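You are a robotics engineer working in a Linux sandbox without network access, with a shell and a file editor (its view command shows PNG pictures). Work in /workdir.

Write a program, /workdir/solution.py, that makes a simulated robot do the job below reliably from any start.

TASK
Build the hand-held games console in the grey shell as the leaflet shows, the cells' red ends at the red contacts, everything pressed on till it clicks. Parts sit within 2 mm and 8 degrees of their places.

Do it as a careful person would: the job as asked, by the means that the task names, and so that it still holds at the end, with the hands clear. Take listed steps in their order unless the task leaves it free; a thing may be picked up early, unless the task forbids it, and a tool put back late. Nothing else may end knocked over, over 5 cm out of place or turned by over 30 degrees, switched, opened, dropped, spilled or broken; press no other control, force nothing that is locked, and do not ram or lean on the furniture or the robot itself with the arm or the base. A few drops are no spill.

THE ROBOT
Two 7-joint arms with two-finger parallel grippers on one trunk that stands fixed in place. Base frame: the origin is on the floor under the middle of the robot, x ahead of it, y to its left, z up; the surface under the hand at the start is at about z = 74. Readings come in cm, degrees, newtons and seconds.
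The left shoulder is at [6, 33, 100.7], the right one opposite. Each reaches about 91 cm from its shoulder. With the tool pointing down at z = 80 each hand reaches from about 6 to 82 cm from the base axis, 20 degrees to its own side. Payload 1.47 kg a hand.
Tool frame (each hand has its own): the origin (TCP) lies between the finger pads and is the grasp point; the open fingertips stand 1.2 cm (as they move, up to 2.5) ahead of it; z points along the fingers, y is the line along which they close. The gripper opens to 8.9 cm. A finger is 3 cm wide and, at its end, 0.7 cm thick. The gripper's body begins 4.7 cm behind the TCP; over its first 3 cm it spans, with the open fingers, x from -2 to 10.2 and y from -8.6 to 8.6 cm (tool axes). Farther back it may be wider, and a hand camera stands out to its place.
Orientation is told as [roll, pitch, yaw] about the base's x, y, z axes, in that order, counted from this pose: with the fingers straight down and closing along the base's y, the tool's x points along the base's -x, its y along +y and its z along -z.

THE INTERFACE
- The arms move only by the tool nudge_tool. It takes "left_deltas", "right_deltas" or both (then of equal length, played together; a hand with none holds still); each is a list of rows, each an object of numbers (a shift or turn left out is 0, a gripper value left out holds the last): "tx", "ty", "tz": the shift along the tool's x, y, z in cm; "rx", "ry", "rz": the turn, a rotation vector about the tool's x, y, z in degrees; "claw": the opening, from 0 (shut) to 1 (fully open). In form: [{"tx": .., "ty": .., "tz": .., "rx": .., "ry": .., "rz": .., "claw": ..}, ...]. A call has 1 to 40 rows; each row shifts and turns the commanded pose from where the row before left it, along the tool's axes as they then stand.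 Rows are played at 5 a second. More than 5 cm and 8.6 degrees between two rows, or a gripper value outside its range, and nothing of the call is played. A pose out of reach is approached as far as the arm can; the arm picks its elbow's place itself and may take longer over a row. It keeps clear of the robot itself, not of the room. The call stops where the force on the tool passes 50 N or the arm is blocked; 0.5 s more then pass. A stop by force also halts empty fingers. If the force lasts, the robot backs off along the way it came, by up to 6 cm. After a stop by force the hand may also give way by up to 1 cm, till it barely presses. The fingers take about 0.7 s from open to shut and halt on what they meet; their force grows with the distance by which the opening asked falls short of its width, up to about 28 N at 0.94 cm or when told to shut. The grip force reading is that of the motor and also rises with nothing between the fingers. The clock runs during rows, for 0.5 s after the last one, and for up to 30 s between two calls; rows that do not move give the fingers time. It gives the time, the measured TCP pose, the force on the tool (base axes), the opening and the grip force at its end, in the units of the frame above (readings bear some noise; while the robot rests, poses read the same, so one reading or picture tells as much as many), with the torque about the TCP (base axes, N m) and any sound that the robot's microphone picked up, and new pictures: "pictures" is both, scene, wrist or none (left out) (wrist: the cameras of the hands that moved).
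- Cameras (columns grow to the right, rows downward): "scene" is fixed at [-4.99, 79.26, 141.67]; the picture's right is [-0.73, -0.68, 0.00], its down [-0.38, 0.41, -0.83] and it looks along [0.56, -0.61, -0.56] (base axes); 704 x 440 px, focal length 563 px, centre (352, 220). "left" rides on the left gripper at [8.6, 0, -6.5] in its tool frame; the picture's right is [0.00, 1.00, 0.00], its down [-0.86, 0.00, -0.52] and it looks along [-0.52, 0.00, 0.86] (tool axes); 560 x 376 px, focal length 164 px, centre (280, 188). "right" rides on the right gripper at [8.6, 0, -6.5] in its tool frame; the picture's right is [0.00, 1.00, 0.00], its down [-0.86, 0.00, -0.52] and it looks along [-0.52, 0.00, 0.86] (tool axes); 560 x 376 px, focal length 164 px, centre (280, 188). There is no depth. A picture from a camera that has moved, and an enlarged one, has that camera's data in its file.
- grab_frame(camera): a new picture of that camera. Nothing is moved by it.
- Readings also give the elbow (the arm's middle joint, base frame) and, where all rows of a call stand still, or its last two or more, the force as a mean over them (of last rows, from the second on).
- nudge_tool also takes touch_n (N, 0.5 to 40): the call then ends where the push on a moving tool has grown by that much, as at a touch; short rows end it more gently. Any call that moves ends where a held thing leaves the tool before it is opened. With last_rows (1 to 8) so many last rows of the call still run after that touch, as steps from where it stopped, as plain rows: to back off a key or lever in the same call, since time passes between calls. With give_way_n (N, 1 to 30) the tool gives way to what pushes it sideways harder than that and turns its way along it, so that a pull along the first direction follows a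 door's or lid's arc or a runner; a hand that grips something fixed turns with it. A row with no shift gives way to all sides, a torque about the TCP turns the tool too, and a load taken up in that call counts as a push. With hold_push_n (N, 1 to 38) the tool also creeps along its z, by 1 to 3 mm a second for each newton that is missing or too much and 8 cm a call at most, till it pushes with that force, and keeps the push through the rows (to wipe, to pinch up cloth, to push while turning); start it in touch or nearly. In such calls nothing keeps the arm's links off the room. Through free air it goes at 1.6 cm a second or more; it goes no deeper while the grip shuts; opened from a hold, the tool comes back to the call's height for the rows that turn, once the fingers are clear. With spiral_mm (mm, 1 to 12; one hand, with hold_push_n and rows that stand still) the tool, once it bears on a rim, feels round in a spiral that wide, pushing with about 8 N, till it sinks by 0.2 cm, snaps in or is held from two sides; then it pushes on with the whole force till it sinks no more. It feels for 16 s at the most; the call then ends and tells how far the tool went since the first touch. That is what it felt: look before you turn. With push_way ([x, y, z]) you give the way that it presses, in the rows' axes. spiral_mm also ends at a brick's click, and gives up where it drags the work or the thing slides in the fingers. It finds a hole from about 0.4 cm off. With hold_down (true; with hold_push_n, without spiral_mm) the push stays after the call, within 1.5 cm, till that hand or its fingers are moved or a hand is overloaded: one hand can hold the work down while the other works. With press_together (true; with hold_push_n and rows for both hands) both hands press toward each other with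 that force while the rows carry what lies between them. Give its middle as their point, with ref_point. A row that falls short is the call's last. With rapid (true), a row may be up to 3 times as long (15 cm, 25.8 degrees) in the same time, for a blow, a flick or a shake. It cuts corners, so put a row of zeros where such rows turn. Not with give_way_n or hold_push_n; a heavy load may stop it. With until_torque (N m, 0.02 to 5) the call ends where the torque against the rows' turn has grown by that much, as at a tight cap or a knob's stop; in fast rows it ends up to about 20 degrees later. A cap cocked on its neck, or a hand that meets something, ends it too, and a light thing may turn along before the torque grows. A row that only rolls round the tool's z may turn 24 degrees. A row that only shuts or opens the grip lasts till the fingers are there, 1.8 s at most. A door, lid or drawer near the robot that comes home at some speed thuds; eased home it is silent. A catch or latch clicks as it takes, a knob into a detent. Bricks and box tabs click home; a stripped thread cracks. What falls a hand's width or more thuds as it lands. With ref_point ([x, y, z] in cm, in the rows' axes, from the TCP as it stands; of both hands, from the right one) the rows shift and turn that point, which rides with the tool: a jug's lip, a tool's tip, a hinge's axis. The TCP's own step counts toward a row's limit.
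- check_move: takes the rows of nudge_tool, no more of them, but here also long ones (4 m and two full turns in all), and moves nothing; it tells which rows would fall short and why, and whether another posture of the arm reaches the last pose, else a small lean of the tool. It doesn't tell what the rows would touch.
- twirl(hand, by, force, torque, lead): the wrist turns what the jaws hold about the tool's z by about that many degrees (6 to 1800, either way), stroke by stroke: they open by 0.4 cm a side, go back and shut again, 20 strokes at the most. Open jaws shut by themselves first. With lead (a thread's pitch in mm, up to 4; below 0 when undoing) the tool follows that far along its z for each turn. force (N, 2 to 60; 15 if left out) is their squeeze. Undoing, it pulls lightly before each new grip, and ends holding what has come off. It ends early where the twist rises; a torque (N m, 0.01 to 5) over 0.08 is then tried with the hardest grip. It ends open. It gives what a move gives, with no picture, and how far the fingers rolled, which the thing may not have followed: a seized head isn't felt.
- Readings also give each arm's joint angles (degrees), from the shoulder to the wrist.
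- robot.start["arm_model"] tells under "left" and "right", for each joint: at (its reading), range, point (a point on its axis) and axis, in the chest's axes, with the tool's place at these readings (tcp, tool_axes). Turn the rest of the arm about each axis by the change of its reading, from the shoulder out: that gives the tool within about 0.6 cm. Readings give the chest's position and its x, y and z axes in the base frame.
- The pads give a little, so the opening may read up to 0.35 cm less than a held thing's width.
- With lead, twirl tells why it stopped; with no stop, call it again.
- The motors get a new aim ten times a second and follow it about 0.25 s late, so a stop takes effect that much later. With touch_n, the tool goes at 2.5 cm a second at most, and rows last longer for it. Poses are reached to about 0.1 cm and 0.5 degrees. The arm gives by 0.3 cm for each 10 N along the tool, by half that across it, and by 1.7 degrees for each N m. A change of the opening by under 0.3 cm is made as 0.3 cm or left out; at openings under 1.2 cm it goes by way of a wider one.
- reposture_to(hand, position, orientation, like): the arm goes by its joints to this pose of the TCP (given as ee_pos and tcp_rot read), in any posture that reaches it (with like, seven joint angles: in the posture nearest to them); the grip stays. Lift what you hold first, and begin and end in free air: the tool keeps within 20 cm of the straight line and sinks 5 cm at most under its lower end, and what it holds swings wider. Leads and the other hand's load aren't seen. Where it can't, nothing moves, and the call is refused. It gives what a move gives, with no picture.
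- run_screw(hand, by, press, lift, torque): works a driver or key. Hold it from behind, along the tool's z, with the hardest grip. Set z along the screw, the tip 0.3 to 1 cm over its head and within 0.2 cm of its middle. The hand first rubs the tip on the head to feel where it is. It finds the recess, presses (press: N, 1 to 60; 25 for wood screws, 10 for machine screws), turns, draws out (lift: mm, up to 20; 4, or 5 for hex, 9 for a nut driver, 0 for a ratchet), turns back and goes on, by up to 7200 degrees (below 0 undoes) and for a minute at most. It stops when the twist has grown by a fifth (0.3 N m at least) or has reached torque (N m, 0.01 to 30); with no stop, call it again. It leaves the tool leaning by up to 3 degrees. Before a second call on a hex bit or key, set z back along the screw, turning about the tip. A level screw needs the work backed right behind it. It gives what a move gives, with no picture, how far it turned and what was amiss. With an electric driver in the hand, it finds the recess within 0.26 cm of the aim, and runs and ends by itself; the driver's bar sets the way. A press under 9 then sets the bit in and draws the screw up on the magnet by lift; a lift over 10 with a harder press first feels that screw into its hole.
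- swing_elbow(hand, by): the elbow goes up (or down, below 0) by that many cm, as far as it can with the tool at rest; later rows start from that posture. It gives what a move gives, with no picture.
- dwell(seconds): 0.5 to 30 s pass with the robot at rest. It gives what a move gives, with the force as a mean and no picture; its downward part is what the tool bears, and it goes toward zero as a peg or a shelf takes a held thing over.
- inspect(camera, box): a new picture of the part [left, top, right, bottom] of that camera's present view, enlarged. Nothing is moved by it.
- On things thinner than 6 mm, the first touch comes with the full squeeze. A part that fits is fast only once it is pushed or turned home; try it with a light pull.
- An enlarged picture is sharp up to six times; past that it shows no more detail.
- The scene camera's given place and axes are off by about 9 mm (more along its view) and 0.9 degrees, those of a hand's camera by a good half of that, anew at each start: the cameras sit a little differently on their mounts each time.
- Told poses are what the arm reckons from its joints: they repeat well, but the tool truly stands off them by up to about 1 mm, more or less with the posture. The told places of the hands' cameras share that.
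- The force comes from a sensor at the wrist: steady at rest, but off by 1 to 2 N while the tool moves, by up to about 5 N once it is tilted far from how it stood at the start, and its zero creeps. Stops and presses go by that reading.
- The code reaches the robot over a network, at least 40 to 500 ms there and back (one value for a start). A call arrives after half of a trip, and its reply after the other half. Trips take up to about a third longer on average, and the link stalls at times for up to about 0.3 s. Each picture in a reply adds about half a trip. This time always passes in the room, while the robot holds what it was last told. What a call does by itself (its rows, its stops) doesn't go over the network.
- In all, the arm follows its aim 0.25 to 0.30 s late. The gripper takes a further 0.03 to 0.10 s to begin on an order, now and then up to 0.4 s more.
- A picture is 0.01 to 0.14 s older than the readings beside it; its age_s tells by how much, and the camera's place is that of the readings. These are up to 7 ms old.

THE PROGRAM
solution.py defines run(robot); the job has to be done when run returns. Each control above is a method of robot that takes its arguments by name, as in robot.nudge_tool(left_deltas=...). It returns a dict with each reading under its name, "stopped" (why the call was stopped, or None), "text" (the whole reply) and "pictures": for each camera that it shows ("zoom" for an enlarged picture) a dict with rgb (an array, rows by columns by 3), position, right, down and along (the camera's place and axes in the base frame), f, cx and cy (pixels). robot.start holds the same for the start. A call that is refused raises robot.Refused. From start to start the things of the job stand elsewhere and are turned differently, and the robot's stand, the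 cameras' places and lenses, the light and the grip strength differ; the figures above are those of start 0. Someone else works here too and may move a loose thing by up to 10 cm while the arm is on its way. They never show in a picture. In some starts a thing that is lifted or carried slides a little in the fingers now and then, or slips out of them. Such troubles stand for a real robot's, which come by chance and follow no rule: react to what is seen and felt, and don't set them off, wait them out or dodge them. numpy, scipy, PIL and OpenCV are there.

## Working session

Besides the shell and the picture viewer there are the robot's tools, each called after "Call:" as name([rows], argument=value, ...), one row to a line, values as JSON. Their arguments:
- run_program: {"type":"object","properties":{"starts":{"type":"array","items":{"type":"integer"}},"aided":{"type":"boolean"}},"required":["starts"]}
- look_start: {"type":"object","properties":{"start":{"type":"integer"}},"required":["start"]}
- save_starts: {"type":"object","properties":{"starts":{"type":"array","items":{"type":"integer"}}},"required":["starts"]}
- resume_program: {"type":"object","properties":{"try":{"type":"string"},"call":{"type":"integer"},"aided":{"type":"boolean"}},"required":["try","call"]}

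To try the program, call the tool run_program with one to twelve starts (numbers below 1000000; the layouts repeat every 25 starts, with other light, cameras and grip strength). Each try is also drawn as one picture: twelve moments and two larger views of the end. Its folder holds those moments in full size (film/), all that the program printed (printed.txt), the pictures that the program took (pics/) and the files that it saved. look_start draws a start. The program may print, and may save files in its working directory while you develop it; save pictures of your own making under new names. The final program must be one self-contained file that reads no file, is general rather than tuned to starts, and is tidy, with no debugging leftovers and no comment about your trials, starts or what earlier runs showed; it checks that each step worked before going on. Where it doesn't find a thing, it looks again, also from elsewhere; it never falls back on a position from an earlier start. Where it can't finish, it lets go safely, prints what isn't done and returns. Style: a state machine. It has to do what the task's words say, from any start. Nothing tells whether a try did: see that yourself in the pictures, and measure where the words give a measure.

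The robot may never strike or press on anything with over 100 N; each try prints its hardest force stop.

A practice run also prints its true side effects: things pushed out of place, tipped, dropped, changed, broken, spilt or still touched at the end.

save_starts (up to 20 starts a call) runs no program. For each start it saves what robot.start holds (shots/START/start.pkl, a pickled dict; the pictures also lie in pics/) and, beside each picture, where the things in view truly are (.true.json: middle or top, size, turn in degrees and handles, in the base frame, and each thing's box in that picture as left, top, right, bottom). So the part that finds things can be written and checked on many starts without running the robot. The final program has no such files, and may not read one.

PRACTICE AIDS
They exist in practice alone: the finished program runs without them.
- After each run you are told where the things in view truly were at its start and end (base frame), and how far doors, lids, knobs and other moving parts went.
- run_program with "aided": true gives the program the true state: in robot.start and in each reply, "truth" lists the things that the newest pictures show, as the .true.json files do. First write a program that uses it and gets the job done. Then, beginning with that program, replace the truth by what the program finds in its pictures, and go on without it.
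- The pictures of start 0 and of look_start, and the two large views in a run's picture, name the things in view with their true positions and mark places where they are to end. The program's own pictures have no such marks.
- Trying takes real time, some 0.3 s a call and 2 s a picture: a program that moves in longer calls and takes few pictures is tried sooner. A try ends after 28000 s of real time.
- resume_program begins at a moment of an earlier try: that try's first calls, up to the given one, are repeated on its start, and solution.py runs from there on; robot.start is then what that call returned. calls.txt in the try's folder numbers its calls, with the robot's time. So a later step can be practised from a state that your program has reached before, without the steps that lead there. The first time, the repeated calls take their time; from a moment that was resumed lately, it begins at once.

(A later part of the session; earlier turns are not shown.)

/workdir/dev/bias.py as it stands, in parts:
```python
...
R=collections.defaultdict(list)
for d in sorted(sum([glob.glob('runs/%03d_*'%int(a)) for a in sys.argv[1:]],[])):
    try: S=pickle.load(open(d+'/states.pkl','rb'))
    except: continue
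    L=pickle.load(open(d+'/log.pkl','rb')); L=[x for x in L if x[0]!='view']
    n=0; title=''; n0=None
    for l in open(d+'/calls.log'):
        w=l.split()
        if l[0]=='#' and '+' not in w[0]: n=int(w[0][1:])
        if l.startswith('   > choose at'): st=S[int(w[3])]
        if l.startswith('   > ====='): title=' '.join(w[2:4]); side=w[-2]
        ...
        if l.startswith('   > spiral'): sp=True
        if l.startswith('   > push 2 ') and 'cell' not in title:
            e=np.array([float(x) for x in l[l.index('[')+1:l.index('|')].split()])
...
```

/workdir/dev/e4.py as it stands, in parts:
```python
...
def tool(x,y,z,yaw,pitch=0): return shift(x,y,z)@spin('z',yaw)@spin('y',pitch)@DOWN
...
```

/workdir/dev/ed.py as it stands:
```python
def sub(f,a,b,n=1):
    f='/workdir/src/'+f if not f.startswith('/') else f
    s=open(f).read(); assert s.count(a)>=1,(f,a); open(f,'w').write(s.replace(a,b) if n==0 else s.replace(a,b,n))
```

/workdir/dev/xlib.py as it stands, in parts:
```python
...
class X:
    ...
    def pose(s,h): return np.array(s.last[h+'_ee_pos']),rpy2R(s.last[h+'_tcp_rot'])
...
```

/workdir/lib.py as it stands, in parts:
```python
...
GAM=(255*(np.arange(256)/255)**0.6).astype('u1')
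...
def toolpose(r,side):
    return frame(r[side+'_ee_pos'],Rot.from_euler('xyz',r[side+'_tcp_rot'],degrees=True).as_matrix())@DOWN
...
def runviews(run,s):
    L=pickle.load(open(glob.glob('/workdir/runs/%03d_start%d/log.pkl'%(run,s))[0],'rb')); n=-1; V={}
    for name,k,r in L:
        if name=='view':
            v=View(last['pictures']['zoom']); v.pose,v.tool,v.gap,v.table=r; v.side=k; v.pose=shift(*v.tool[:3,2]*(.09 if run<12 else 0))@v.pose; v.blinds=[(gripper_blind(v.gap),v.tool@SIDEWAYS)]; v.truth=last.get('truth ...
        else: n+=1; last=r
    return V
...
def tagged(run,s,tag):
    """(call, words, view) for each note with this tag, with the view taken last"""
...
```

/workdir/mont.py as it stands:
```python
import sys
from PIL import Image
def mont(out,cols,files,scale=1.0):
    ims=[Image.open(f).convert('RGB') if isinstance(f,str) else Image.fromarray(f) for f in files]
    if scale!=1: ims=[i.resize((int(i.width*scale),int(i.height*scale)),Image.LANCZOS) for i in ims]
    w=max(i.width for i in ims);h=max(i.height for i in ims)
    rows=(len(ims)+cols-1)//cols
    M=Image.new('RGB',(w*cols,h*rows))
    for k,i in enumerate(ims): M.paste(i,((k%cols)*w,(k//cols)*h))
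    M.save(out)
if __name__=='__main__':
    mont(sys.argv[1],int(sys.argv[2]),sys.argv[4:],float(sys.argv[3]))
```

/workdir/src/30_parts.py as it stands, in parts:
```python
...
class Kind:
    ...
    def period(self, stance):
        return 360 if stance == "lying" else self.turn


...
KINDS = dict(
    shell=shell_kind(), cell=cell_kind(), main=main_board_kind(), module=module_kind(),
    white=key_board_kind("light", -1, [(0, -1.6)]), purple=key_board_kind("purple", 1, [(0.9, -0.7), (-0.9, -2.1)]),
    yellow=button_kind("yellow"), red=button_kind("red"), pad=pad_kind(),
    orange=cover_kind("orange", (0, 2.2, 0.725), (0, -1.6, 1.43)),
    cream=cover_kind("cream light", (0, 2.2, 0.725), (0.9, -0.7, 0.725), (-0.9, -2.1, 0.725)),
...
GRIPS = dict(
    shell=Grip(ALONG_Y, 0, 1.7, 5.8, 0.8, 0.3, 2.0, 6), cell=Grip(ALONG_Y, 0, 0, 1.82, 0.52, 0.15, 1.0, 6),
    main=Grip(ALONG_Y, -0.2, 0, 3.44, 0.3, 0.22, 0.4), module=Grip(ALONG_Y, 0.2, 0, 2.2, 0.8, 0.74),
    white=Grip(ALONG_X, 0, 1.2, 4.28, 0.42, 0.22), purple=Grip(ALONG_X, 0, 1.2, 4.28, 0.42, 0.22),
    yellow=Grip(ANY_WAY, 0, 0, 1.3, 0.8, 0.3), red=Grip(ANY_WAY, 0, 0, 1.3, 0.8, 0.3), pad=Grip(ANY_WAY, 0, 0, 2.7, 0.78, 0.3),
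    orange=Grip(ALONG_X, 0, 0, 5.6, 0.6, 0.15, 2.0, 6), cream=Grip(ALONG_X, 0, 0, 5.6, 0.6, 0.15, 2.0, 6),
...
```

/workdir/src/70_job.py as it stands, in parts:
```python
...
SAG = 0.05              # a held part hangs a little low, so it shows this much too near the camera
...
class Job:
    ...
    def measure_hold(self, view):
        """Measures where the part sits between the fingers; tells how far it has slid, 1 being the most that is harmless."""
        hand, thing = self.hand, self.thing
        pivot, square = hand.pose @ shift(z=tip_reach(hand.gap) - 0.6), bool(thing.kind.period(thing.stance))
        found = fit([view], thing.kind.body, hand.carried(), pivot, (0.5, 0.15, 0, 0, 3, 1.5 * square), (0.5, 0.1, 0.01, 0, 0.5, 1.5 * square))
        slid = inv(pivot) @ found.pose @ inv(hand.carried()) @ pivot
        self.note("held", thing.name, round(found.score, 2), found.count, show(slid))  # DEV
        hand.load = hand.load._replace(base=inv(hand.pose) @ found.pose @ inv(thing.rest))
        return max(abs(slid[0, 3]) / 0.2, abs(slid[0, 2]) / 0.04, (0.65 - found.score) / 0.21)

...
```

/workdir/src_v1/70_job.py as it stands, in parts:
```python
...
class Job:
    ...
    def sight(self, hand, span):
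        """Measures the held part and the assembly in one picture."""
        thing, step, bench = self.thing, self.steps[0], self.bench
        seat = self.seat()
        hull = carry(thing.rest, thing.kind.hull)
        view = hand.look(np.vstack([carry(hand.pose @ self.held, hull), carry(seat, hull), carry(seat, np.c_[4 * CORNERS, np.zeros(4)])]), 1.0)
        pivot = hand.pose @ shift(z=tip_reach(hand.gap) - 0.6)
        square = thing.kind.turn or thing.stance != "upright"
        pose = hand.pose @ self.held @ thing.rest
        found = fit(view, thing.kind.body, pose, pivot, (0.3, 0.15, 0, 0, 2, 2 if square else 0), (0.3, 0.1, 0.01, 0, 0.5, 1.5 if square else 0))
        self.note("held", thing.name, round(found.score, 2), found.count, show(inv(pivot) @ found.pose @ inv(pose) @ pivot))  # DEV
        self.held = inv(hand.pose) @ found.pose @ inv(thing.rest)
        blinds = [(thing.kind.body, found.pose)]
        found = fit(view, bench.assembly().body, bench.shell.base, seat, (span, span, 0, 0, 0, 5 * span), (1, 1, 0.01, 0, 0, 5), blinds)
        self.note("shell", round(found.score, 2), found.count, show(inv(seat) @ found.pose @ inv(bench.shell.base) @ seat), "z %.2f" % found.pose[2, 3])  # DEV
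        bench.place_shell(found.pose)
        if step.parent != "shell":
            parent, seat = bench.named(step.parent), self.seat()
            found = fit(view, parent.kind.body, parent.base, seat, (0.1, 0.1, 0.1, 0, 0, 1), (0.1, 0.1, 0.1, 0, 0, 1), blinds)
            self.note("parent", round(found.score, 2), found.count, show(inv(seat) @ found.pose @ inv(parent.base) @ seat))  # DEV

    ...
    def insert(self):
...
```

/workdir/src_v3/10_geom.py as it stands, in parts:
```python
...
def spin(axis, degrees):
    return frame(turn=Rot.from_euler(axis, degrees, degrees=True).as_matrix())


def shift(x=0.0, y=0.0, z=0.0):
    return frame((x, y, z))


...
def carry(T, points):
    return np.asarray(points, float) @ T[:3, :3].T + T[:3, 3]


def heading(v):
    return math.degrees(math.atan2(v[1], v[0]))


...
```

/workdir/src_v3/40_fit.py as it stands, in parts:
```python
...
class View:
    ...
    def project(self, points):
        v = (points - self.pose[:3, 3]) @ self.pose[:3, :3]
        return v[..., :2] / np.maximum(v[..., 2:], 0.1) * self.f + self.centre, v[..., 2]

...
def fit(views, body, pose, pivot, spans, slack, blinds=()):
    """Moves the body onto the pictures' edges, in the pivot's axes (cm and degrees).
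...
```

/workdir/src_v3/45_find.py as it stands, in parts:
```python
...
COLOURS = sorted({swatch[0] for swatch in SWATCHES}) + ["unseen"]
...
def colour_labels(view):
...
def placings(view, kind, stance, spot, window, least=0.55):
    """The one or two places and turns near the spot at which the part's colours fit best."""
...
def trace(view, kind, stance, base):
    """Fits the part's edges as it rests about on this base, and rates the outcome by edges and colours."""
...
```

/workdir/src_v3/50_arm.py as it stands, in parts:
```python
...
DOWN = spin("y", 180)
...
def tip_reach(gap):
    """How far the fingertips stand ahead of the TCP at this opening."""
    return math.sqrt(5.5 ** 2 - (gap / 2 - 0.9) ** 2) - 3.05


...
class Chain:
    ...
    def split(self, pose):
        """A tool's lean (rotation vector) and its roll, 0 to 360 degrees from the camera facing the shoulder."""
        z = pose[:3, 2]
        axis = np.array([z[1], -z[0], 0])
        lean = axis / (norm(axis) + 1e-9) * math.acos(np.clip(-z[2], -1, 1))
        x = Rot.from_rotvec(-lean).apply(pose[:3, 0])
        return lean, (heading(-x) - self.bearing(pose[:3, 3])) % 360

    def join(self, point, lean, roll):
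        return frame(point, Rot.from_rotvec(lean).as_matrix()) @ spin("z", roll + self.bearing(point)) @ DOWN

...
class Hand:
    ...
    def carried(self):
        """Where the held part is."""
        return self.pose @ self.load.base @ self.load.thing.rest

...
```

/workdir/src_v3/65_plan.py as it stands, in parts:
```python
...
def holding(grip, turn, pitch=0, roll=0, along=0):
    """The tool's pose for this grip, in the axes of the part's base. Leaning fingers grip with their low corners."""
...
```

View /workdir/runs/022_start41/film.png

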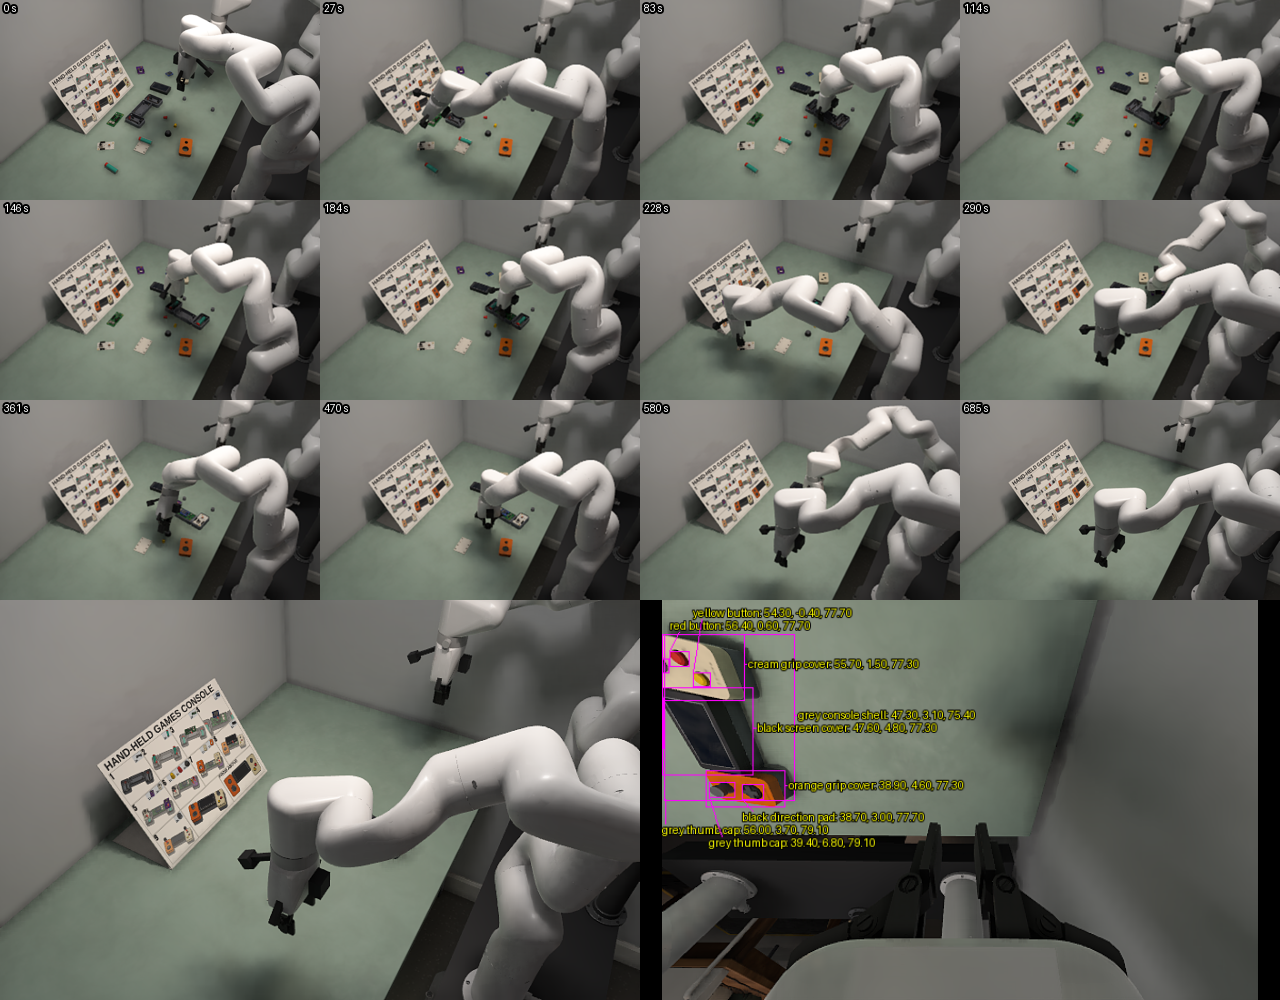

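```bash
cd /workdir && python dev/bias.py 21 22 && cat > dev/bias2.py <<'E'
import sys; sys.path.insert(0,'/workdir')
from lib import *
want=sys.argv[1]
for d in sorted(sum([glob.glob('runs/%03d_*'%int(a)) for a in sys.argv[2:]],[])):
    S=pickle.load(open(d+'/states.pkl','rb'))
    L=pickle.load(open(d+'/log.pkl','rb')); L=[x for x in L if x[0]!='view']
    n=0; title=''; n0=None
    for l in open(d+'/calls.log'):
        w=l.split()
        if l[0]=='#' and '+' not in w[0]: n=int(w[0][1:])
        if l.startswith('   > choose at'): st=S[int(w[3])]
        if l.startswith('   > ====='): title=' '.join(w[2:4]); side=w[-2]
        if l.startswith('   > held'): held=l[l.index('['):].strip(); hs=w[3]
        if l.startswith('   > shell'): ss=w[2]
        if l.startswith('   > touch'): n0=n; pr=0; e0=np.array([float(x) for x in l[l.index('[')+1:l.index('|')].split()])
        if l.startswith('   > probe'): pr+=1
        if l.startswith('   > push 2 ') and want in title:
            e=np.array([float(x) for x in l[l.index('[')+1:l.index('|')].split()])
            a,b=toolpose(L[n0-1][2],side),toolpose(L[n][2],side); dv=b[:3,3]-a[:3,3]; sh=st['things'][0][1]
            print(d[5:],side,'probes',pr,'tool',(dv@a[:3,:3])[:2].round(2),'shell',(dv@sh[:3,:3])[:2].round(2),'tool turn in shell %.0f'%heading((inv(sh)@a@DOWN)[:3,0]),hs,ss,l[l.index('['):].strip())
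E
python dev/bias2.py pad 21 22
```

```text
main board       12 tool [ 0.01 -0.01] sd [0.06 0.06] shell [0.   0.01] z 0.02 spirals 0
computer module  12 tool [ 0.06 -0.02] sd [0.06 0.08] shell [0.05 0.03] z 0.03 spirals 0
white key        12 tool [-0.01  0.01] sd [0.1  0.04] shell [ 0.01 -0.01] z 0.05 spirals 0
purple key       12 tool [0.02 0.02] sd [0.06 0.05] shell [ 0.   -0.03] z -0.00 spirals 0
yellow button    12 tool [-0.    0.02] sd [0.08 0.09] shell [0.04 0.01] z 0.01 spirals 0
red button       12 tool [0.05 0.04] sd [0.08 0.06] shell [0.03 0.02] z 0.02 spirals 0
direction pad    12 tool [0.   0.04] sd [0.11 0.13] shell [0.   0.03] z 0.01 spirals 0
orange grip      12 tool [0.05 0.03] sd [0.09 0.08] shell [0.01 0.02] z 0.00 spirals 0
cream grip       12 tool [0.02 0.02] sd [0.07 0.07] shell [0.04 0.04] z 0.00 spirals 0
screen cover     12 tool [0.07 0.04] sd [0.06 0.11] shell [0.01 0.02] z -0.03 spirals 0
left thumb       12 tool [ 0.05 -0.02] sd [0.05 0.05] shell [0.01 0.01] z 0.02 spirals 0
right thumb      12 tool [-0.02 -0.01] sd [0.06 0.06] shell [0.02 0.01] z 0.00 spirals 0
021_start15 left probes 0 tool [-0.06 -0.04] shell [0.02 0.07] tool turn in shell 105 0.7 0.61 [-0.01 0.02 0.03 | -0.1 0.1 0.2]
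021_start16 right probes 3 tool [-0.08 -0.09] shell [-0.1  -0.09] tool turn in shell -90 0.68 0.6 [-0.14 -0.08 0.01 | 0.1 -0.1 -0.0]
021_start17 left probes 2 tool [-0.   0.1] shell [-0.1   0.01] tool turn in shell 90 0.58 0.51 [0.15 -0.01 0.01 | 0.5 -0.1 0.1]
021_start40 left probes 2 tool [-0.    0.17] shell [ 0.16 -0.01] tool turn in shell -89 0.6 0.6 [-0.04 -0.13 0.01 | 0.0 -0.1 0.2]
022_start37 left probes 5 tool [ 0.06 -0.17] shell [ 0.17 -0.06] tool turn in shell 90 0.84 0.6 [0.13 -0.11 0.01 | -0.2 -0.1 -0.0]
022_start38 right probes 2 tool [0.02 0.2 ] shell [0.2  0.04] tool turn in shell -87 0.82 0.59 [0.12 -0.01 -0.03 | 0.1 -0.1 -0.1]
022_start39 left probes 0 tool [0.05 0.02] shell [0.02 0.05] tool turn in shell -89 0.64 0.54 [0.03 -0.11 -0.01 | -0.3 -0.1 0.0]
022_start41 left probes 6 tool [-0.22 -0.1 ] shell [0.1  0.22] tool turn in shell 90 0.79 0.55 [-0.01 0.16 0.02 | -0.1 0.0 -0.3]
022_start42 left probes 4 tool [0.13 0.22] shell [-0.21 -0.13] tool turn in shell 91 0.72 0.58 [0.19 -0.15 0.02 | -0.1 -0.1 -0.0]
022_start50 left probes 1 tool [ 0.23 -0.04] shell [-0.1   0.21] tool turn in shell -76 0.83 0.63 [0.03 -0.18 0.03 | -0.0 -0.1 -0.0]
022_start52 left probes 2 tool [-0.05  0.19] shell [-0.19  0.05] tool turn in shell 91 0.71 0.53 [-0.02 -0.14 0.02 | -0.1 -0.0 -0.1]
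022_start53 left probes 2 tool [-0.04  0.05] shell [ 0.06 -0.04] tool turn in shell -90 0.74 0.57 [-0.03 -0.13 0.03 | -0.2 0.0 0.1]
```

```bash
cd /workdir && awk '/===== direction pad/{p=1} /===== orange/{p=0} p' runs/022_start38/calls.log | grep "^   >" | grep -v "push 6" | cut -c1-150; for s in 37 38 39 41 42 50 52 53; do echo $s $(awk '/===== white/{p=1} /===== purple/{p=0} p' runs/022_start$s/calls.log | grep "> after") $(grep calibrated runs/022_start$s/calls.log | grep left); done
```

```text
   > ===== direction pad seat left 0.7
   > relocate pad [('u', 0.75, 0.88), ('u', 0.7, 0.69), ('u', 0.75, 0.88), ('u', 0.7, 0.7), ('u', 0.75, 0.88)] [0.06 -0.03 0.00 | 0.0 0.0 -0.6]
   > weight pad 0.4
   > held pad 0.59 178 [-0.03 -0.00 -0.00 | 0.0 -0.2 0.1]
   > shell 0.57 852 [0.01 -0.14 -0.00 | -0.0 0.0 0.9]
   > held pad 0.55 177 [-0.00 0.00 -0.00 | -0.0 -0.1 0.7]
   > shell 0.58 705 [0.01 0.03 0.00 | 0.0 -0.0 0.1]
   > touch [0.03 -0.04 0.58 | 0.2 -0.0 0.0]
   > probe [-0.04 -0.17 0.59 | -0.4 -0.0 0.0]
   > probe [-0.16 0.01 0.59 | 0.3 -0.1 0.0]
   > probe [0.10 0.09 0.57 | 0.0 0.3 0.0]
   > probe [-0.10 -0.10 0.60 | 0.0 -0.4 -0.4]
   > probe [0.12 -0.03 0.54 | 0.3 0.2 -0.1]
   > probe [-0.02 0.12 0.59 | -0.2 -0.2 -0.1]
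   > spiral [0.14 -0.25 0.49 | -0.1 -0.1 1.1]
   > BACK OFF
   > held pad 0.55 178 [-0.00 -0.00 -0.00 | -0.0 -0.2 -0.1]
   > shell 0.58 807 [0.05 -0.22 0.00 | -0.0 0.0 1.6]
   > held pad 0.55 178 [0.00 0.00 -0.00 | -0.0 -0.1 -0.2]
   > shell 0.58 692 [0.03 0.00 0.00 | -0.0 -0.0 0.1]
   > touch [-0.02 -0.01 0.50 | -0.1 0.0 0.1]
   > probe [0.00 -0.20 0.60 | -0.1 0.0 0.1]
   > probe [-0.11 -0.00 0.57 | -0.1 0.0 0.1]
   > probe [0.10 0.03 0.57 | -0.1 0.0 0.1]
   > probe [-0.08 -0.11 0.59 | 0.1 -0.4 -0.0]
   > probe [0.12 -0.10 0.53 | -0.2 0.1 0.1]
   > probe [0.02 0.15 0.59 | 0.2 0.3 0.1]
   > spiral [0.21 -0.24 0.49 | 0.4 -0.1 0.9]
   > BACK OFF
   > PUT ASIDE [42.00 -4.00 74.00 | 0.0 0.0 0.0]
   > set down at -0.022828951010822607
   > choose at 335
   > ===== direction pad seat right 0.6
   > relocate pad [('u', 0.79, 0.62), ('u', 0.79, 0.62), ('u', 0.83, 0.75), ('u', 0.83, 0.75), ('u', 0.83, 0.75)] [0.04 0.01 -0.00 | -0.0 0.0 105.4]
   > choose at 340
   > ===== direction pad seat right 0.6
   > relocate pad [('u', 0.78, 0.72), ('u', 0.76, 0.62), ('u', 0.78, 0.71), ('u', 0.76, 0.62), ('u', 0.78, 0.72)] [-0.00 -0.01 -0.00 | -0.0 0.0 -0.3]
   > weight pad 0.3
   > held pad 0.81 179 [-0.08 -0.01 0.00 | 0.0 -0.0 0.5]
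   > shell 0.58 781 [0.23 -0.19 -0.00 | -0.0 0.0 2.5]
   > held pad 0.82 179 [0.00 -0.00 0.00 | 0.0 -0.1 0.0]
   > shell 0.59 611 [-0.02 -0.01 -0.00 | -0.0 0.0 0.1]
   > touch [-0.05 -0.00 0.50 | -0.0 -0.1 -0.1]
   > probe [-0.05 0.16 0.57 | -0.0 -0.1 -0.1]
   > probe [0.01 -0.06 0.48 | 0.4 0.1 -0.1]
   > push 14 [0.20 0.11 0.07 | 0.1 -0.3 -0.2]
   > push 24 [0.28 0.18 -0.07 | 0.3 -0.2 -0.1]
   > push 2 [0.12 -0.01 -0.03 | 0.1 -0.1 -0.1]
   > choose at 367
37 > after 0.63 394 [-0.03 0.18 0.00 | 0.0 0.0 -0.8] > calibrated left 0.8 [0.30 -0.29 -0.03 | -0.1 -0.2 -0.3]
38 > after 0.66 373 [0.04 0.02 0.00 | 0.0 0.0 0.1] > calibrated left 0.79 [-0.13 -0.64 0.11 | 0.1 -0.1 -0.6]
39 > after 0.5 374 [0.03 0.04 0.00 | -0.0 0.0 -0.3] > calibrated left 0.72 [-0.49 0.49 -0.02 | 0.1 -0.3 0.3]
41 > after 0.71 391 [0.17 0.03 0.00 | -0.0 -0.0 0.1] > calibrated left 0.76 [0.01 -0.34 0.49 | -0.0 0.1 0.4]
42 > after 0.68 395 [-0.06 -0.13 0.00 | 0.0 0.0 -0.1] > calibrated left 0.77 [0.31 0.02 -0.58 | -0.0 0.1 0.6]
50 > after 0.64 395 [-0.00 -0.04 0.00 | 0.0 0.0 -0.1] > calibrated left 0.83 [0.05 0.17 0.07 | 0.1 -0.1 -0.5]
52 > after 0.71 365 [0.09 -0.08 0.00 | 0.0 0.0 -0.3] > calibrated left 0.77 [0.13 0.09 0.78 | -0.1 0.2 0.2]
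53 > after 0.68 374 [-0.05 0.06 0.00 | -0.0 -0.0 0.0] > calibrated left 0.8 [0.23 -0.16 0.68 | -0.2 0.0 0.3]
```

```bash
cd /workdir && cat > dev/t_pad4.py <<'E'
import sys; sys.path.insert(0,'/workdir')
from lib import *
kind=KINDS['pad']; ims=[]
def yaw(v,b): return (heading((inv(v.tool@DOWN)@b)[:3,0])+45)%90-45
for d in sorted(glob.glob('runs/019_*')+glob.glob('runs/02[012]_*')):
    run,s=int(d[5:8]),int(d.split('start')[1])
    R=[x for x in tagged(run,s,'relocate') if x[1][0]=='pad']; H=[x for x in tagged(run,s,'held') if x[1][0]=='pad']
    out=''
    for k,(n,w,v) in enumerate(R):
        nxt=R[k+1][0] if k+1<len(R) else 1e9
        hs=[h for h in H if n<h[0]<nxt]
        if not hs: continue
        spot=carry(v.tool,[0,0,0]); spot[2]=74
        B=placings(v,kind,'upright',spot,1.5)
        best=max((trace(v,kind,'upright',b@spin('z',t)) for b in B for t in range(0,90,10)),key=lambda s:s.score*s.edge**.5)
        h=hs[0][2]; P=h.tool@inv(holding(GRIPS['pad'],0))
        f=max((fit([h],kind.body,P@spin('z',t),P,(0.4,0.15,0,0,0,4),(0.5,0.1,0.03,0,0.5,8)) for t in range(0,90,6)),key=lambda f:f.score)
        out+=' | %.1f -> %.1f (%.2f, logged %s) gap %.2f'%(yaw(v,best.base),yaw(h,f.pose),f.score,hs[0][1][1],h.gap)
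        if (run,s)==(22,38) : ims+=[GAM[v.rgb],GAM[h.rgb]]
    print(run,s,out,flush=True)
mont('v/pad.png',2,ims,1.0)
E
python dev/t_pad4.py
```

```text
19 31  | -0.5 -> 0.9 (0.68, logged 0.54) gap 2.69
19 32  | -28.7 -> -30.5 (0.78, logged 0.63) gap 2.69
19 34  | -0.3 -> 0.7 (0.80, logged 0.64) gap 2.69
19 54  | 0.4 -> 0.6 (0.83, logged 0.69) gap 2.68
19 56  | -0.3 -> -0.5 (0.72, logged 0.56) gap 2.68
19 59  | -0.2 -> 0.6 (0.77, logged 0.63) gap 2.68
19 60  | -30.9 -> -31.8 (0.56, logged 0.47) gap 2.68 | -15.2 -> -14.1 (0.62, logged 0.51) gap 2.68
19 61  | 0.7 -> 0.2 (0.83, logged 0.68) gap 2.66
20 12  | 29.5 -> 30.5 (0.78, logged 0.64) gap 2.67
20 13  | -1.2 -> 0.1 (0.88, logged 0.7) gap 2.69
20 14  | 0.7 -> -0.7 (0.78, logged 0.63) gap 2.67
20 15  | 0.3 -> -7.6 (0.80, logged 0.5) gap 2.67 | 21.6 -> 17.3 (0.76, logged 0.49) gap 2.67 | 15.1 -> 14.8 (0.75, logged 0.63) gap 2.67
21 15  | -15.3 -> -14.7 (0.84, logged 0.7) gap 2.67
21 16  | -41.5 -> -41.6 (0.66, logged 0.4) gap 2.67 | -41.2 -> -39.5 (0.67, logged 0.4) gap 2.67 | -40.2 -> -39.1 (0.67, logged 0.39) gap 2.67 | 0.3 -> -1.0 (0.83, logged 0.68) gap 2.67
21 17  | 0.0 -> -0.5 (0.72, logged 0.59) gap 2.69
21 40  | 0.4 -> -0.6 (0.75, logged 0.61) gap 2.69
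22 37  | -0.6 -> 0.4 (0.84, logged 0.84) gap 2.69
22 38  | -0.7 -> 15.9 (0.84, logged 0.59) gap 2.69 | -0.2 -> -0.5 (0.80, logged 0.81) gap 2.69
22 39  | -0.1 -> 0.0 (0.65, logged 0.66) gap 2.69
22 41  | -1.1 -> 0.1 (0.82, logged 0.81) gap 2.68
22 42  | 0.5 -> -0.2 (0.77, logged 0.77) gap 2.67
22 50  | -14.4 -> -15.1 (0.85, logged 0.85) gap 2.68
22 52  | -1.1 -> 0.2 (0.76, logged 0.75) gap 2.68
22 53  | -1.1 -> -0.9 (0.77, logged 0.77) gap 2.69
```

View /workdir/v/pad.png

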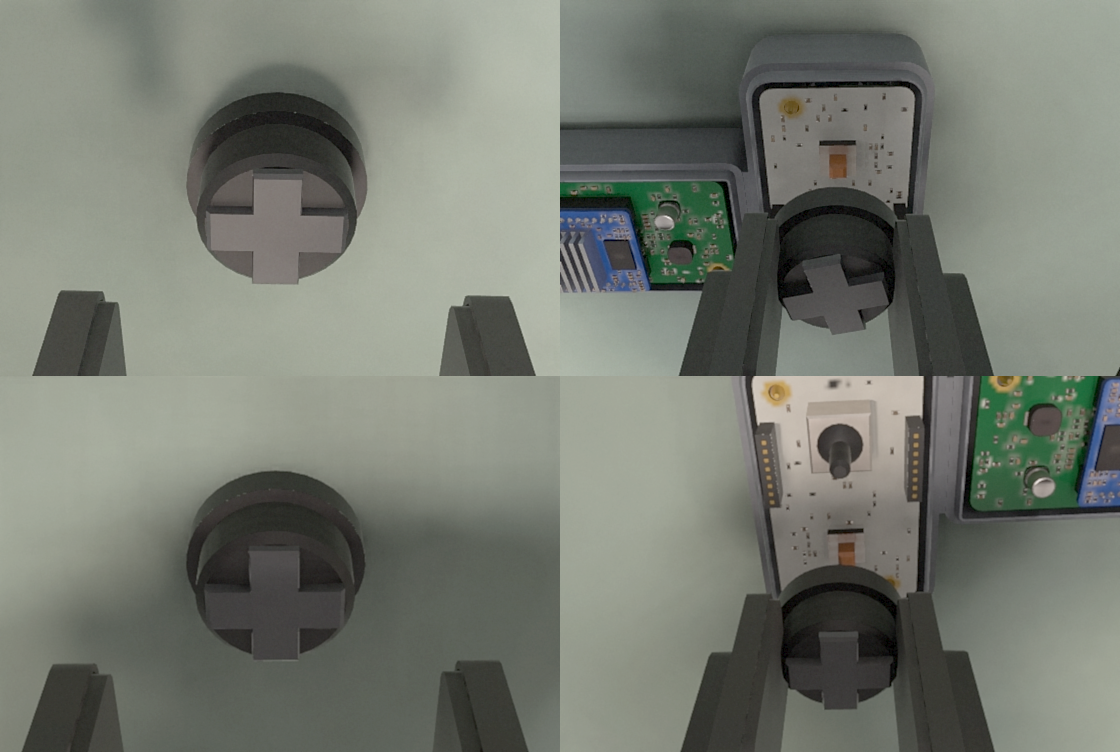

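```bash
cd /workdir && python - <<'E'
import sys; sys.path.insert(0,'dev')
from ed import sub
sub('70_job.py','''        pivot, square = hand.pose @ shift(z=tip_reach(hand.gap) - 0.6), bool(thing.kind.period(thing.stance))
        found = fit([view], thing.kind.body, hand.carried(), pivot, (0.5, 0.15, 0, 0, 3, 1.5 * square), (0.5, 0.1, 0.01, 0, 0.5, 1.5 * square))
''','''        pivot = hand.pose @ shift(z=tip_reach(hand.gap) - 0.6)
        turns, play = (range(-40, 50, 10), 4) if thing.name == "pad" else ([0], 1.5 * bool(thing.kind.period(thing.stance)))
        spans, slack = (0.5, 0.15, 0, 0, 3, play), (0.5, 0.1, 0.01, 0, 0.5, play)
        found = max((fit([view], thing.kind.body, hand.carried() @ spin("z", turn), pivot, spans, slack) for turn in turns), key=lambda f: f.score)
''')
E
cat > dev/t_pad5.py <<'E'
import sys; sys.path.insert(0,'/workdir')
from lib import *
kind=KINDS['pad']
def yaw(v,b): return (heading((inv(v.tool@DOWN)@b)[:3,0])+45)%90-45
for d in sorted(glob.glob('runs/019_*')+glob.glob('runs/02[012]_*')):
    run,s=int(d[5:8]),int(d.split('start')[1])
    H=[x for x in tagged(run,s,'held') if x[1][0]=='pad']; out=''
    for n,w,h in H[:4]:
        P=h.tool@inv(holding(GRIPS['pad'],0)); pivot=h.tool@shift(z=tip_reach(h.gap)-0.6); t0=time.time()
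        F=[fit([h],kind.body,P@spin('z',t),pivot,(0.5,0.15,0,0,3,4),(0.5,0.1,0.01,0,0.5,4)) for t in range(-40,50,10)]
        f=max(F,key=lambda f:f.score); sl=inv(pivot)@f.pose@inv(P)@pivot
        out+=' | %.1f (%.2f/%.2f) x%.2f %.1fs'%(yaw(h,f.pose),f.score,np.median([x.score for x in F]),sl[0,3],time.time()-t0)
    print(run,s,out,flush=True)
E
python dev/t_pad5.py; awk '/===== computer/{p=1} /===== white/{p=0} p' runs/022_start50/calls.log | grep "^   >" | grep -v "push 6" | cut -c1-150
```

```text
19 31  | -0.2 (0.66/0.53) x-0.10 0.2s | -0.3 (0.70/0.54) x-0.10 0.2s
19 32  | -30.4 (0.78/0.55) x-0.02 0.1s | -30.5 (0.76/0.55) x-0.02 0.1s
19 34  | 0.7 (0.78/0.53) x-0.13 0.2s | 0.3 (0.78/0.57) x-0.13 0.2s
19 54  | 0.5 (0.82/0.59) x0.03 0.2s | 0.7 (0.81/0.58) x0.03 0.2s
19 56  | -0.4 (0.64/0.52) x0.01 0.2s | -0.0 (0.66/0.51) x0.01 0.2s
19 59  | 0.5 (0.74/0.56) x-0.11 0.1s | 0.4 (0.75/0.55) x-0.11 0.2s
19 60  | -31.4 (0.54/0.44) x-0.15 0.1s | -13.9 (0.62/0.49) x-0.03 0.2s | -14.0 (0.61/0.48) x-0.03 0.2s
19 61  | -0.2 (0.82/0.63) x0.04 0.2s | 0.2 (0.81/0.61) x0.04 0.2s
20 12  | 30.5 (0.77/0.57) x-0.02 0.2s | 30.3 (0.74/0.56) x-0.02 0.2s
20 13  | 0.1 (0.87/0.61) x-0.04 0.2s | 0.1 (0.86/0.58) x-0.04 0.2s
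20 14  | -0.2 (0.78/0.59) x-0.09 0.2s | -0.5 (0.77/0.61) x-0.09 0.2s
20 15  | -7.8 (0.78/0.56) x-0.05 0.1s | -7.6 (0.76/0.54) x-0.05 0.2s | -7.8 (0.82/0.59) x-0.05 0.2s | -8.0 (0.77/0.56) x-0.05 0.2s
21 15  | -15.0 (0.83/0.58) x-0.07 0.1s | -14.7 (0.82/0.58) x-0.06 0.1s
21 16  | -41.4 (0.61/0.46) x0.06 0.2s | -39.5 (0.66/0.48) x0.05 0.2s | -39.2 (0.65/0.47) x0.07 0.1s | -39.4 (0.61/0.45) x0.07 0.2s
21 17  | -1.0 (0.71/0.58) x-0.03 0.2s | 0.2 (0.69/0.56) x-0.03 0.2s
21 40  | -0.6 (0.75/0.56) x-0.10 0.2s | 0.2 (0.74/0.57) x-0.09 0.2s
22 37  | 0.3 (0.84/0.60) x-0.08 0.2s | 0.6 (0.84/0.59) x-0.08 0.2s
22 38  | 15.7 (0.83/0.57) x-0.07 0.2s | 15.5 (0.83/0.57) x-0.08 0.2s | 15.3 (0.81/0.55) x-0.08 0.2s | 15.5 (0.81/0.57) x-0.08 0.2s
22 39  | -0.1 (0.62/0.52) x-0.06 0.2s | 0.7 (0.62/0.49) x-0.06 0.2s
22 41  | 0.1 (0.80/0.60) x-0.10 0.2s | -0.4 (0.78/0.60) x-0.10 0.1s
22 42  | -0.3 (0.75/0.59) x0.10 0.2s | -0.3 (0.70/0.55) x0.10 0.2s
22 50  | -15.0 (0.85/0.60) x-0.10 0.1s | -15.4 (0.82/0.56) x-0.10 0.2s
22 52  | 0.2 (0.74/0.58) x-0.14 0.1s | 1.5 (0.69/0.55) x-0.14 0.2s
22 53  | -0.8 (0.76/0.55) x-0.01 0.2s | -1.3 (0.74/0.56) x-0.00 0.2s
   > ===== computer module seat right 0.7
   > relocate module [('u', 0.84, 0.8), ('u', 0.72, 0.68), ('u', 0.84, 0.8), ('u', 0.84, 0.8)] [-0.07 -0.09 0.00 | -0.0 -0.0 -0.1]
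   > weight module 0.3
   > held module 0.69 188 [0.12 -0.07 -0.00 | 0.0 -0.4 0.1]
   > shell 0.72 542 [-0.12 -0.14 -0.00 | 0.0 0.0 0.1]
   > held module 0.69 188 [0.01 0.01 0.00 | 0.0 0.1 0.2]
   > shell 0.68 517 [-0.03 0.01 -0.00 | 0.0 -0.0 -0.1]
   > touch [0.04 -0.07 0.38 | -0.0 0.1 -0.2]
   > probe [-0.17 0.01 0.39 | 0.1 0.0 0.2]
   > probe [0.03 0.17 0.37 | 0.1 0.1 0.1]
   > probe [0.13 -0.04 0.38 | 0.2 -0.2 0.1]
   > probe [-0.15 0.11 0.39 | 0.2 -0.2 0.0]
   > probe [-0.07 -0.14 0.40 | 0.2 -0.1 0.0]
   > probe [0.11 -0.05 0.37 | -0.1 0.0 0.0]
   > spiral [0.13 -0.45 0.31 | -0.1 0.1 -1.0]
   > BACK OFF
   > held module 0.67 188 [-0.00 -0.01 0.00 | -0.0 -0.1 0.1]
   > shell 0.7 600 [0.43 -0.24 -0.00 | 0.0 0.0 -0.0]
   > held module 0.67 188 [-0.01 0.00 0.00 | 0.0 0.1 -0.4]
   > shell 0.7 546 [0.03 0.00 -0.00 | 0.0 -0.0 -0.1]
   > touch [-0.04 -0.10 0.38 | -0.1 0.2 -0.4]
   > probe [-0.09 0.07 0.38 | 0.1 -0.1 0.1]
   > probe [0.05 0.21 0.37 | 0.1 -0.1 0.1]
   > probe [0.06 -0.05 0.52 | 0.1 0.1 -0.1]
   > probe [-0.03 0.11 0.37 | -0.2 -0.4 -0.1]
   > probe [-0.11 -0.11 0.50 | 0.2 -0.2 -0.1]
   > probe [0.09 0.05 0.39 | -0.2 -0.4 -0.1]
   > spiral [0.45 -0.04 0.31 | 0.0 0.3 -0.8]
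   > BACK OFF
   > PUT ASIDE [54.00 -14.00 74.00 | 0.0 0.0 180.0]
   > set down at 0.2411818082726569
   > choose at 176
   > ===== computer module seat right 3.5
   > relocate module [('u', 0.89, 0.82), ('u', 0.78, 0.71), ('u', 0.89, 0.82), ('u', 0.89, 0.82)] [0.13 0.13 0.00 | 0.0 -0.0 0.3]
   > weight module 0.2
   > held module 0.69 158 [-0.07 0.01 -0.00 | -0.0 -0.4 -0.3]
   > shell 0.56 606 [0.63 0.14 -0.00 | -0.0 -0.0 0.1]
   > held module 0.74 159 [0.02 -0.01 -0.00 | -0.0 0.5 0.2]
   > shell 0.57 537 [0.02 -0.01 -0.00 | -0.0 -0.0 -0.1]
   > touch [-0.05 -0.05 0.52 | 0.0 0.2 0.2]
   > probe [-0.08 0.04 0.53 | 0.2 -0.2 0.1]
   > probe [0.03 0.14 0.48 | 0.2 -0.3 0.3]
   > push 14 [-0.07 0.10 0.09 | 0.0 -0.1 0.3]
   > push 24 [-0.16 0.04 0.02 | -0.1 0.1 0.3]
   > push 2 [-0.00 0.17 0.02 | 0.0 -0.0 0.3]
   > choose at 201
```

```bash
cd /workdir && cat > dev/held.py <<'E'
import sys,glob,re,collections,numpy as np
R=collections.defaultdict(list)
for d in sorted(sum([glob.glob('runs/%03d_*'%int(a)) for a in sys.argv[1:]],[])):
    first=False
    for l in open(d+'/calls.log'):
        if l.startswith('   > weight'): first=True
        if l.startswith('   > held') and first:
            first=False; w=l.split(); v=[float(x) for x in re.findall(r'-?\d+\.\d+',l[l.index('['):])]
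            R[w[2]].append([float(w[3]),v[0],v[4]])
            if abs(v[0])>0.12 or abs(v[4])>1.5: print(d[5:],l.strip())
for k,v in R.items():
    v=np.array(v); print(k,len(v),'score %.2f min %.2f'%(v[:,0].mean(),v[:,0].min()),'x median %.3f'%np.median(v[:,1]),np.percentile(v[:,1],[10,90]).round(2))
E
python dev/held.py 19 20 21 22
```

```text
019_start31 > held purple 0.72 354 [-0.13 0.00 -0.01 | 0.0 -0.9 0.4]
019_start32 > held cell 0.79 140 [-0.13 0.04 -0.00 | -0.0 -0.2 0.3]
019_start32 > held pad 0.63 203 [-0.14 -0.00 -0.00 | -0.0 0.1 0.3]
019_start34 > held purple 0.79 350 [-0.19 -0.02 -0.00 | 0.0 0.1 -0.3]
019_start34 > held screen 0.79 434 [-0.26 0.02 -0.01 | 0.0 0.4 0.3]
019_start56 > held purple 0.77 352 [-0.15 0.01 -0.01 | 0.0 0.2 0.4]
019_start59 > held cell 0.73 125 [-0.13 0.01 -0.00 | -0.0 -0.1 1.0]
019_start60 > held cap 0.65 145 [-0.14 -0.00 -0.00 | 0.0 0.2 -0.0]
020_start12 > held main 0.65 337 [0.13 0.00 0.01 | -0.0 -1.6 0.1]
020_start12 > held yellow 0.82 80 [-0.19 -0.01 -0.00 | -0.0 0.2 0.0]
020_start12 > held red 0.82 81 [-0.14 -0.00 -0.00 | 0.0 0.2 0.0]
020_start12 > held cream 0.57 224 [0.24 -0.08 0.01 | 0.0 1.1 0.0]
020_start13 > held white 0.58 305 [0.15 -0.03 0.00 | 0.0 -0.3 -0.6]
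020_start13 > held yellow 0.79 78 [-0.16 -0.01 0.00 | -0.0 0.0 0.0]
020_start13 > held screen 0.56 471 [0.26 0.19 0.00 | -0.0 -0.2 0.3]
022_start37 > held white 0.55 308 [0.15 -0.01 0.00 | -0.0 -0.5 0.3]
022_start38 > held module 0.68 156 [0.13 -0.01 0.00 | 0.0 -1.1 0.1]
022_start38 > held white 0.63 308 [0.16 0.00 0.01 | -0.0 -1.1 0.3]
022_start41 > held purple 0.83 351 [-0.13 0.00 0.00 | 0.0 0.2 0.2]
022_start50 > held cell 0.74 147 [-0.14 0.03 -0.00 | 0.0 -0.5 0.8]
022_start50 > held orange 0.44 226 [0.41 -0.19 0.01 | 0.0 2.4 -0.9]
022_start50 > held orange 0.46 226 [0.53 -0.19 0.01 | 0.0 1.7 -0.5]
022_start52 > held main 0.76 333 [-0.22 0.01 -0.01 | -0.0 -0.2 -0.5]
022_start53 > held module 0.5 178 [0.28 -0.07 0.00 | 0.0 0.6 -1.5]
022_start53 > held cream 0.5 225 [0.27 -0.10 0.01 | -0.0 1.0 -0.9]
cell 48 score 0.73 min 0.62 x median -0.040 [-0.08  0.02]
main 25 score 0.76 min 0.65 x median -0.040 [-0.1   0.01]
module 26 score 0.73 min 0.50 x median -0.045 [-0.09  0.08]
white 24 score 0.71 min 0.48 x median -0.030 [-0.07  0.12]
purple 24 score 0.75 min 0.65 x median -0.070 [-0.13 -0.  ]
yellow 24 score 0.74 min 0.58 x median -0.055 [-0.12 -0.  ]
red 24 score 0.79 min 0.67 x median -0.075 [-0.11 -0.01]
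pad 31 score 0.63 min 0.39 x median -0.070 [-0.09 -0.02]
orange 26 score 0.64 min 0.44 x median -0.020 [-0.1   0.02]
cream 27 score 0.72 min 0.50 x median -0.040 [-0.07  0.01]
screen 26 score 0.78 min 0.56 x median -0.045 [-0.11  0.  ]
cap 48 score 0.71 min 0.57 x median -0.045 [-0.1  0. ]
```

```bash
cd /workdir && python - <<'E'
import sys; sys.path.insert(0,'dev')
from ed import sub
sub('70_job.py','return max(abs(slid[0, 3]) / 0.2,','return max(abs(slid[0, 3] + SAG) / 0.17,')
E
cat > dev/t_red.py <<'E'
import sys; sys.path.insert(0,'/workdir')
from lib import *
ims=[]
def top(v,base,z):
    x,y=np.meshgrid(np.arange(-12.5,12.5,1/16),np.arange(5.5,-5.5,-1/16))
    uv=v.project(carry(base,np.stack([x,y,0*x+z],-1).reshape(-1,3)))[0].reshape(*x.shape,2).astype('f')
    return cv2.remap(GAM[v.rgb],uv,None,cv2.INTER_LINEAR)
for s in [37,38,39,41,42,50,52,53]:
    S=pickle.load(open('runs/022_start%d/states.pkl'%s,'rb')); V=runviews(22,s)
    n,w,v=[x for x in tagged(22,s,'relocate') if x[1][0]=='shell'][-1]
    base=S[max(k for k in S if k<=n)]['things'][0][1]
    ims.append(top(v,base,1.0))
    n,w,v=[x for x in tagged(22,s,'held') if x[1][0]=='main'][0]
    base=S[max(k for k in S if k<=n)]['things'][0][1]
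    ims.append(top(v,base,1.8))
mont('v/red.png',4,ims,1.0)
E
python dev/t_red.py
```

```text
(no output)
```

View /workdir/v/red.png

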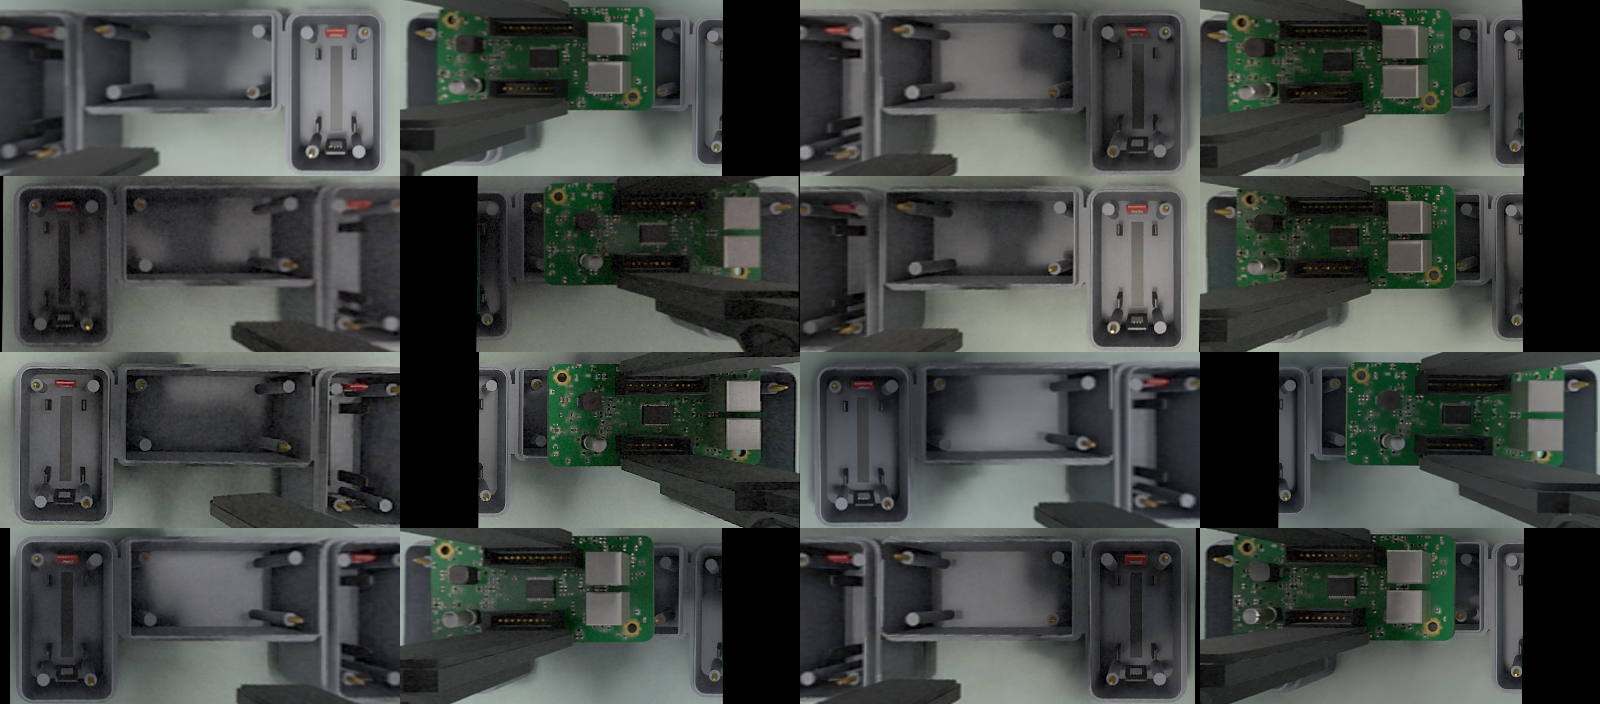

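```bash
cd /workdir && cat > dev/t_red.py <<'E'
import sys; sys.path.insert(0,'/workdir')
from lib import *
ims=[]; leaf=[]
for s in [37,38,39,41,42,50,52,53]:
    S=pickle.load(open('runs/022_start%d/states.pkl'%s,'rb')); V=runviews(22,s)
    H=[x for x in tagged(22,s,'held') if x[1][0]=='cell']
    for n,w,v in (H[1],H[-1]): ims.append(cv2.resize(GAM[v.rgb],None,fx=.6,fy=.6,interpolation=cv2.INTER_AREA))
    ks=sorted(V)[:16]
    v=max((V[k] for k in ks),key=lambda v:(colour_labels(v)==COLOURS.index('light')).mean() if v.table is not None else 0)
    leaf.append(v.rgb)
mont('v/red.png',4,ims,1.0); mont('v/leaf.png',3,leaf[:6],1.0)
E
python dev/t_red.py
```

```text
(no output)
```

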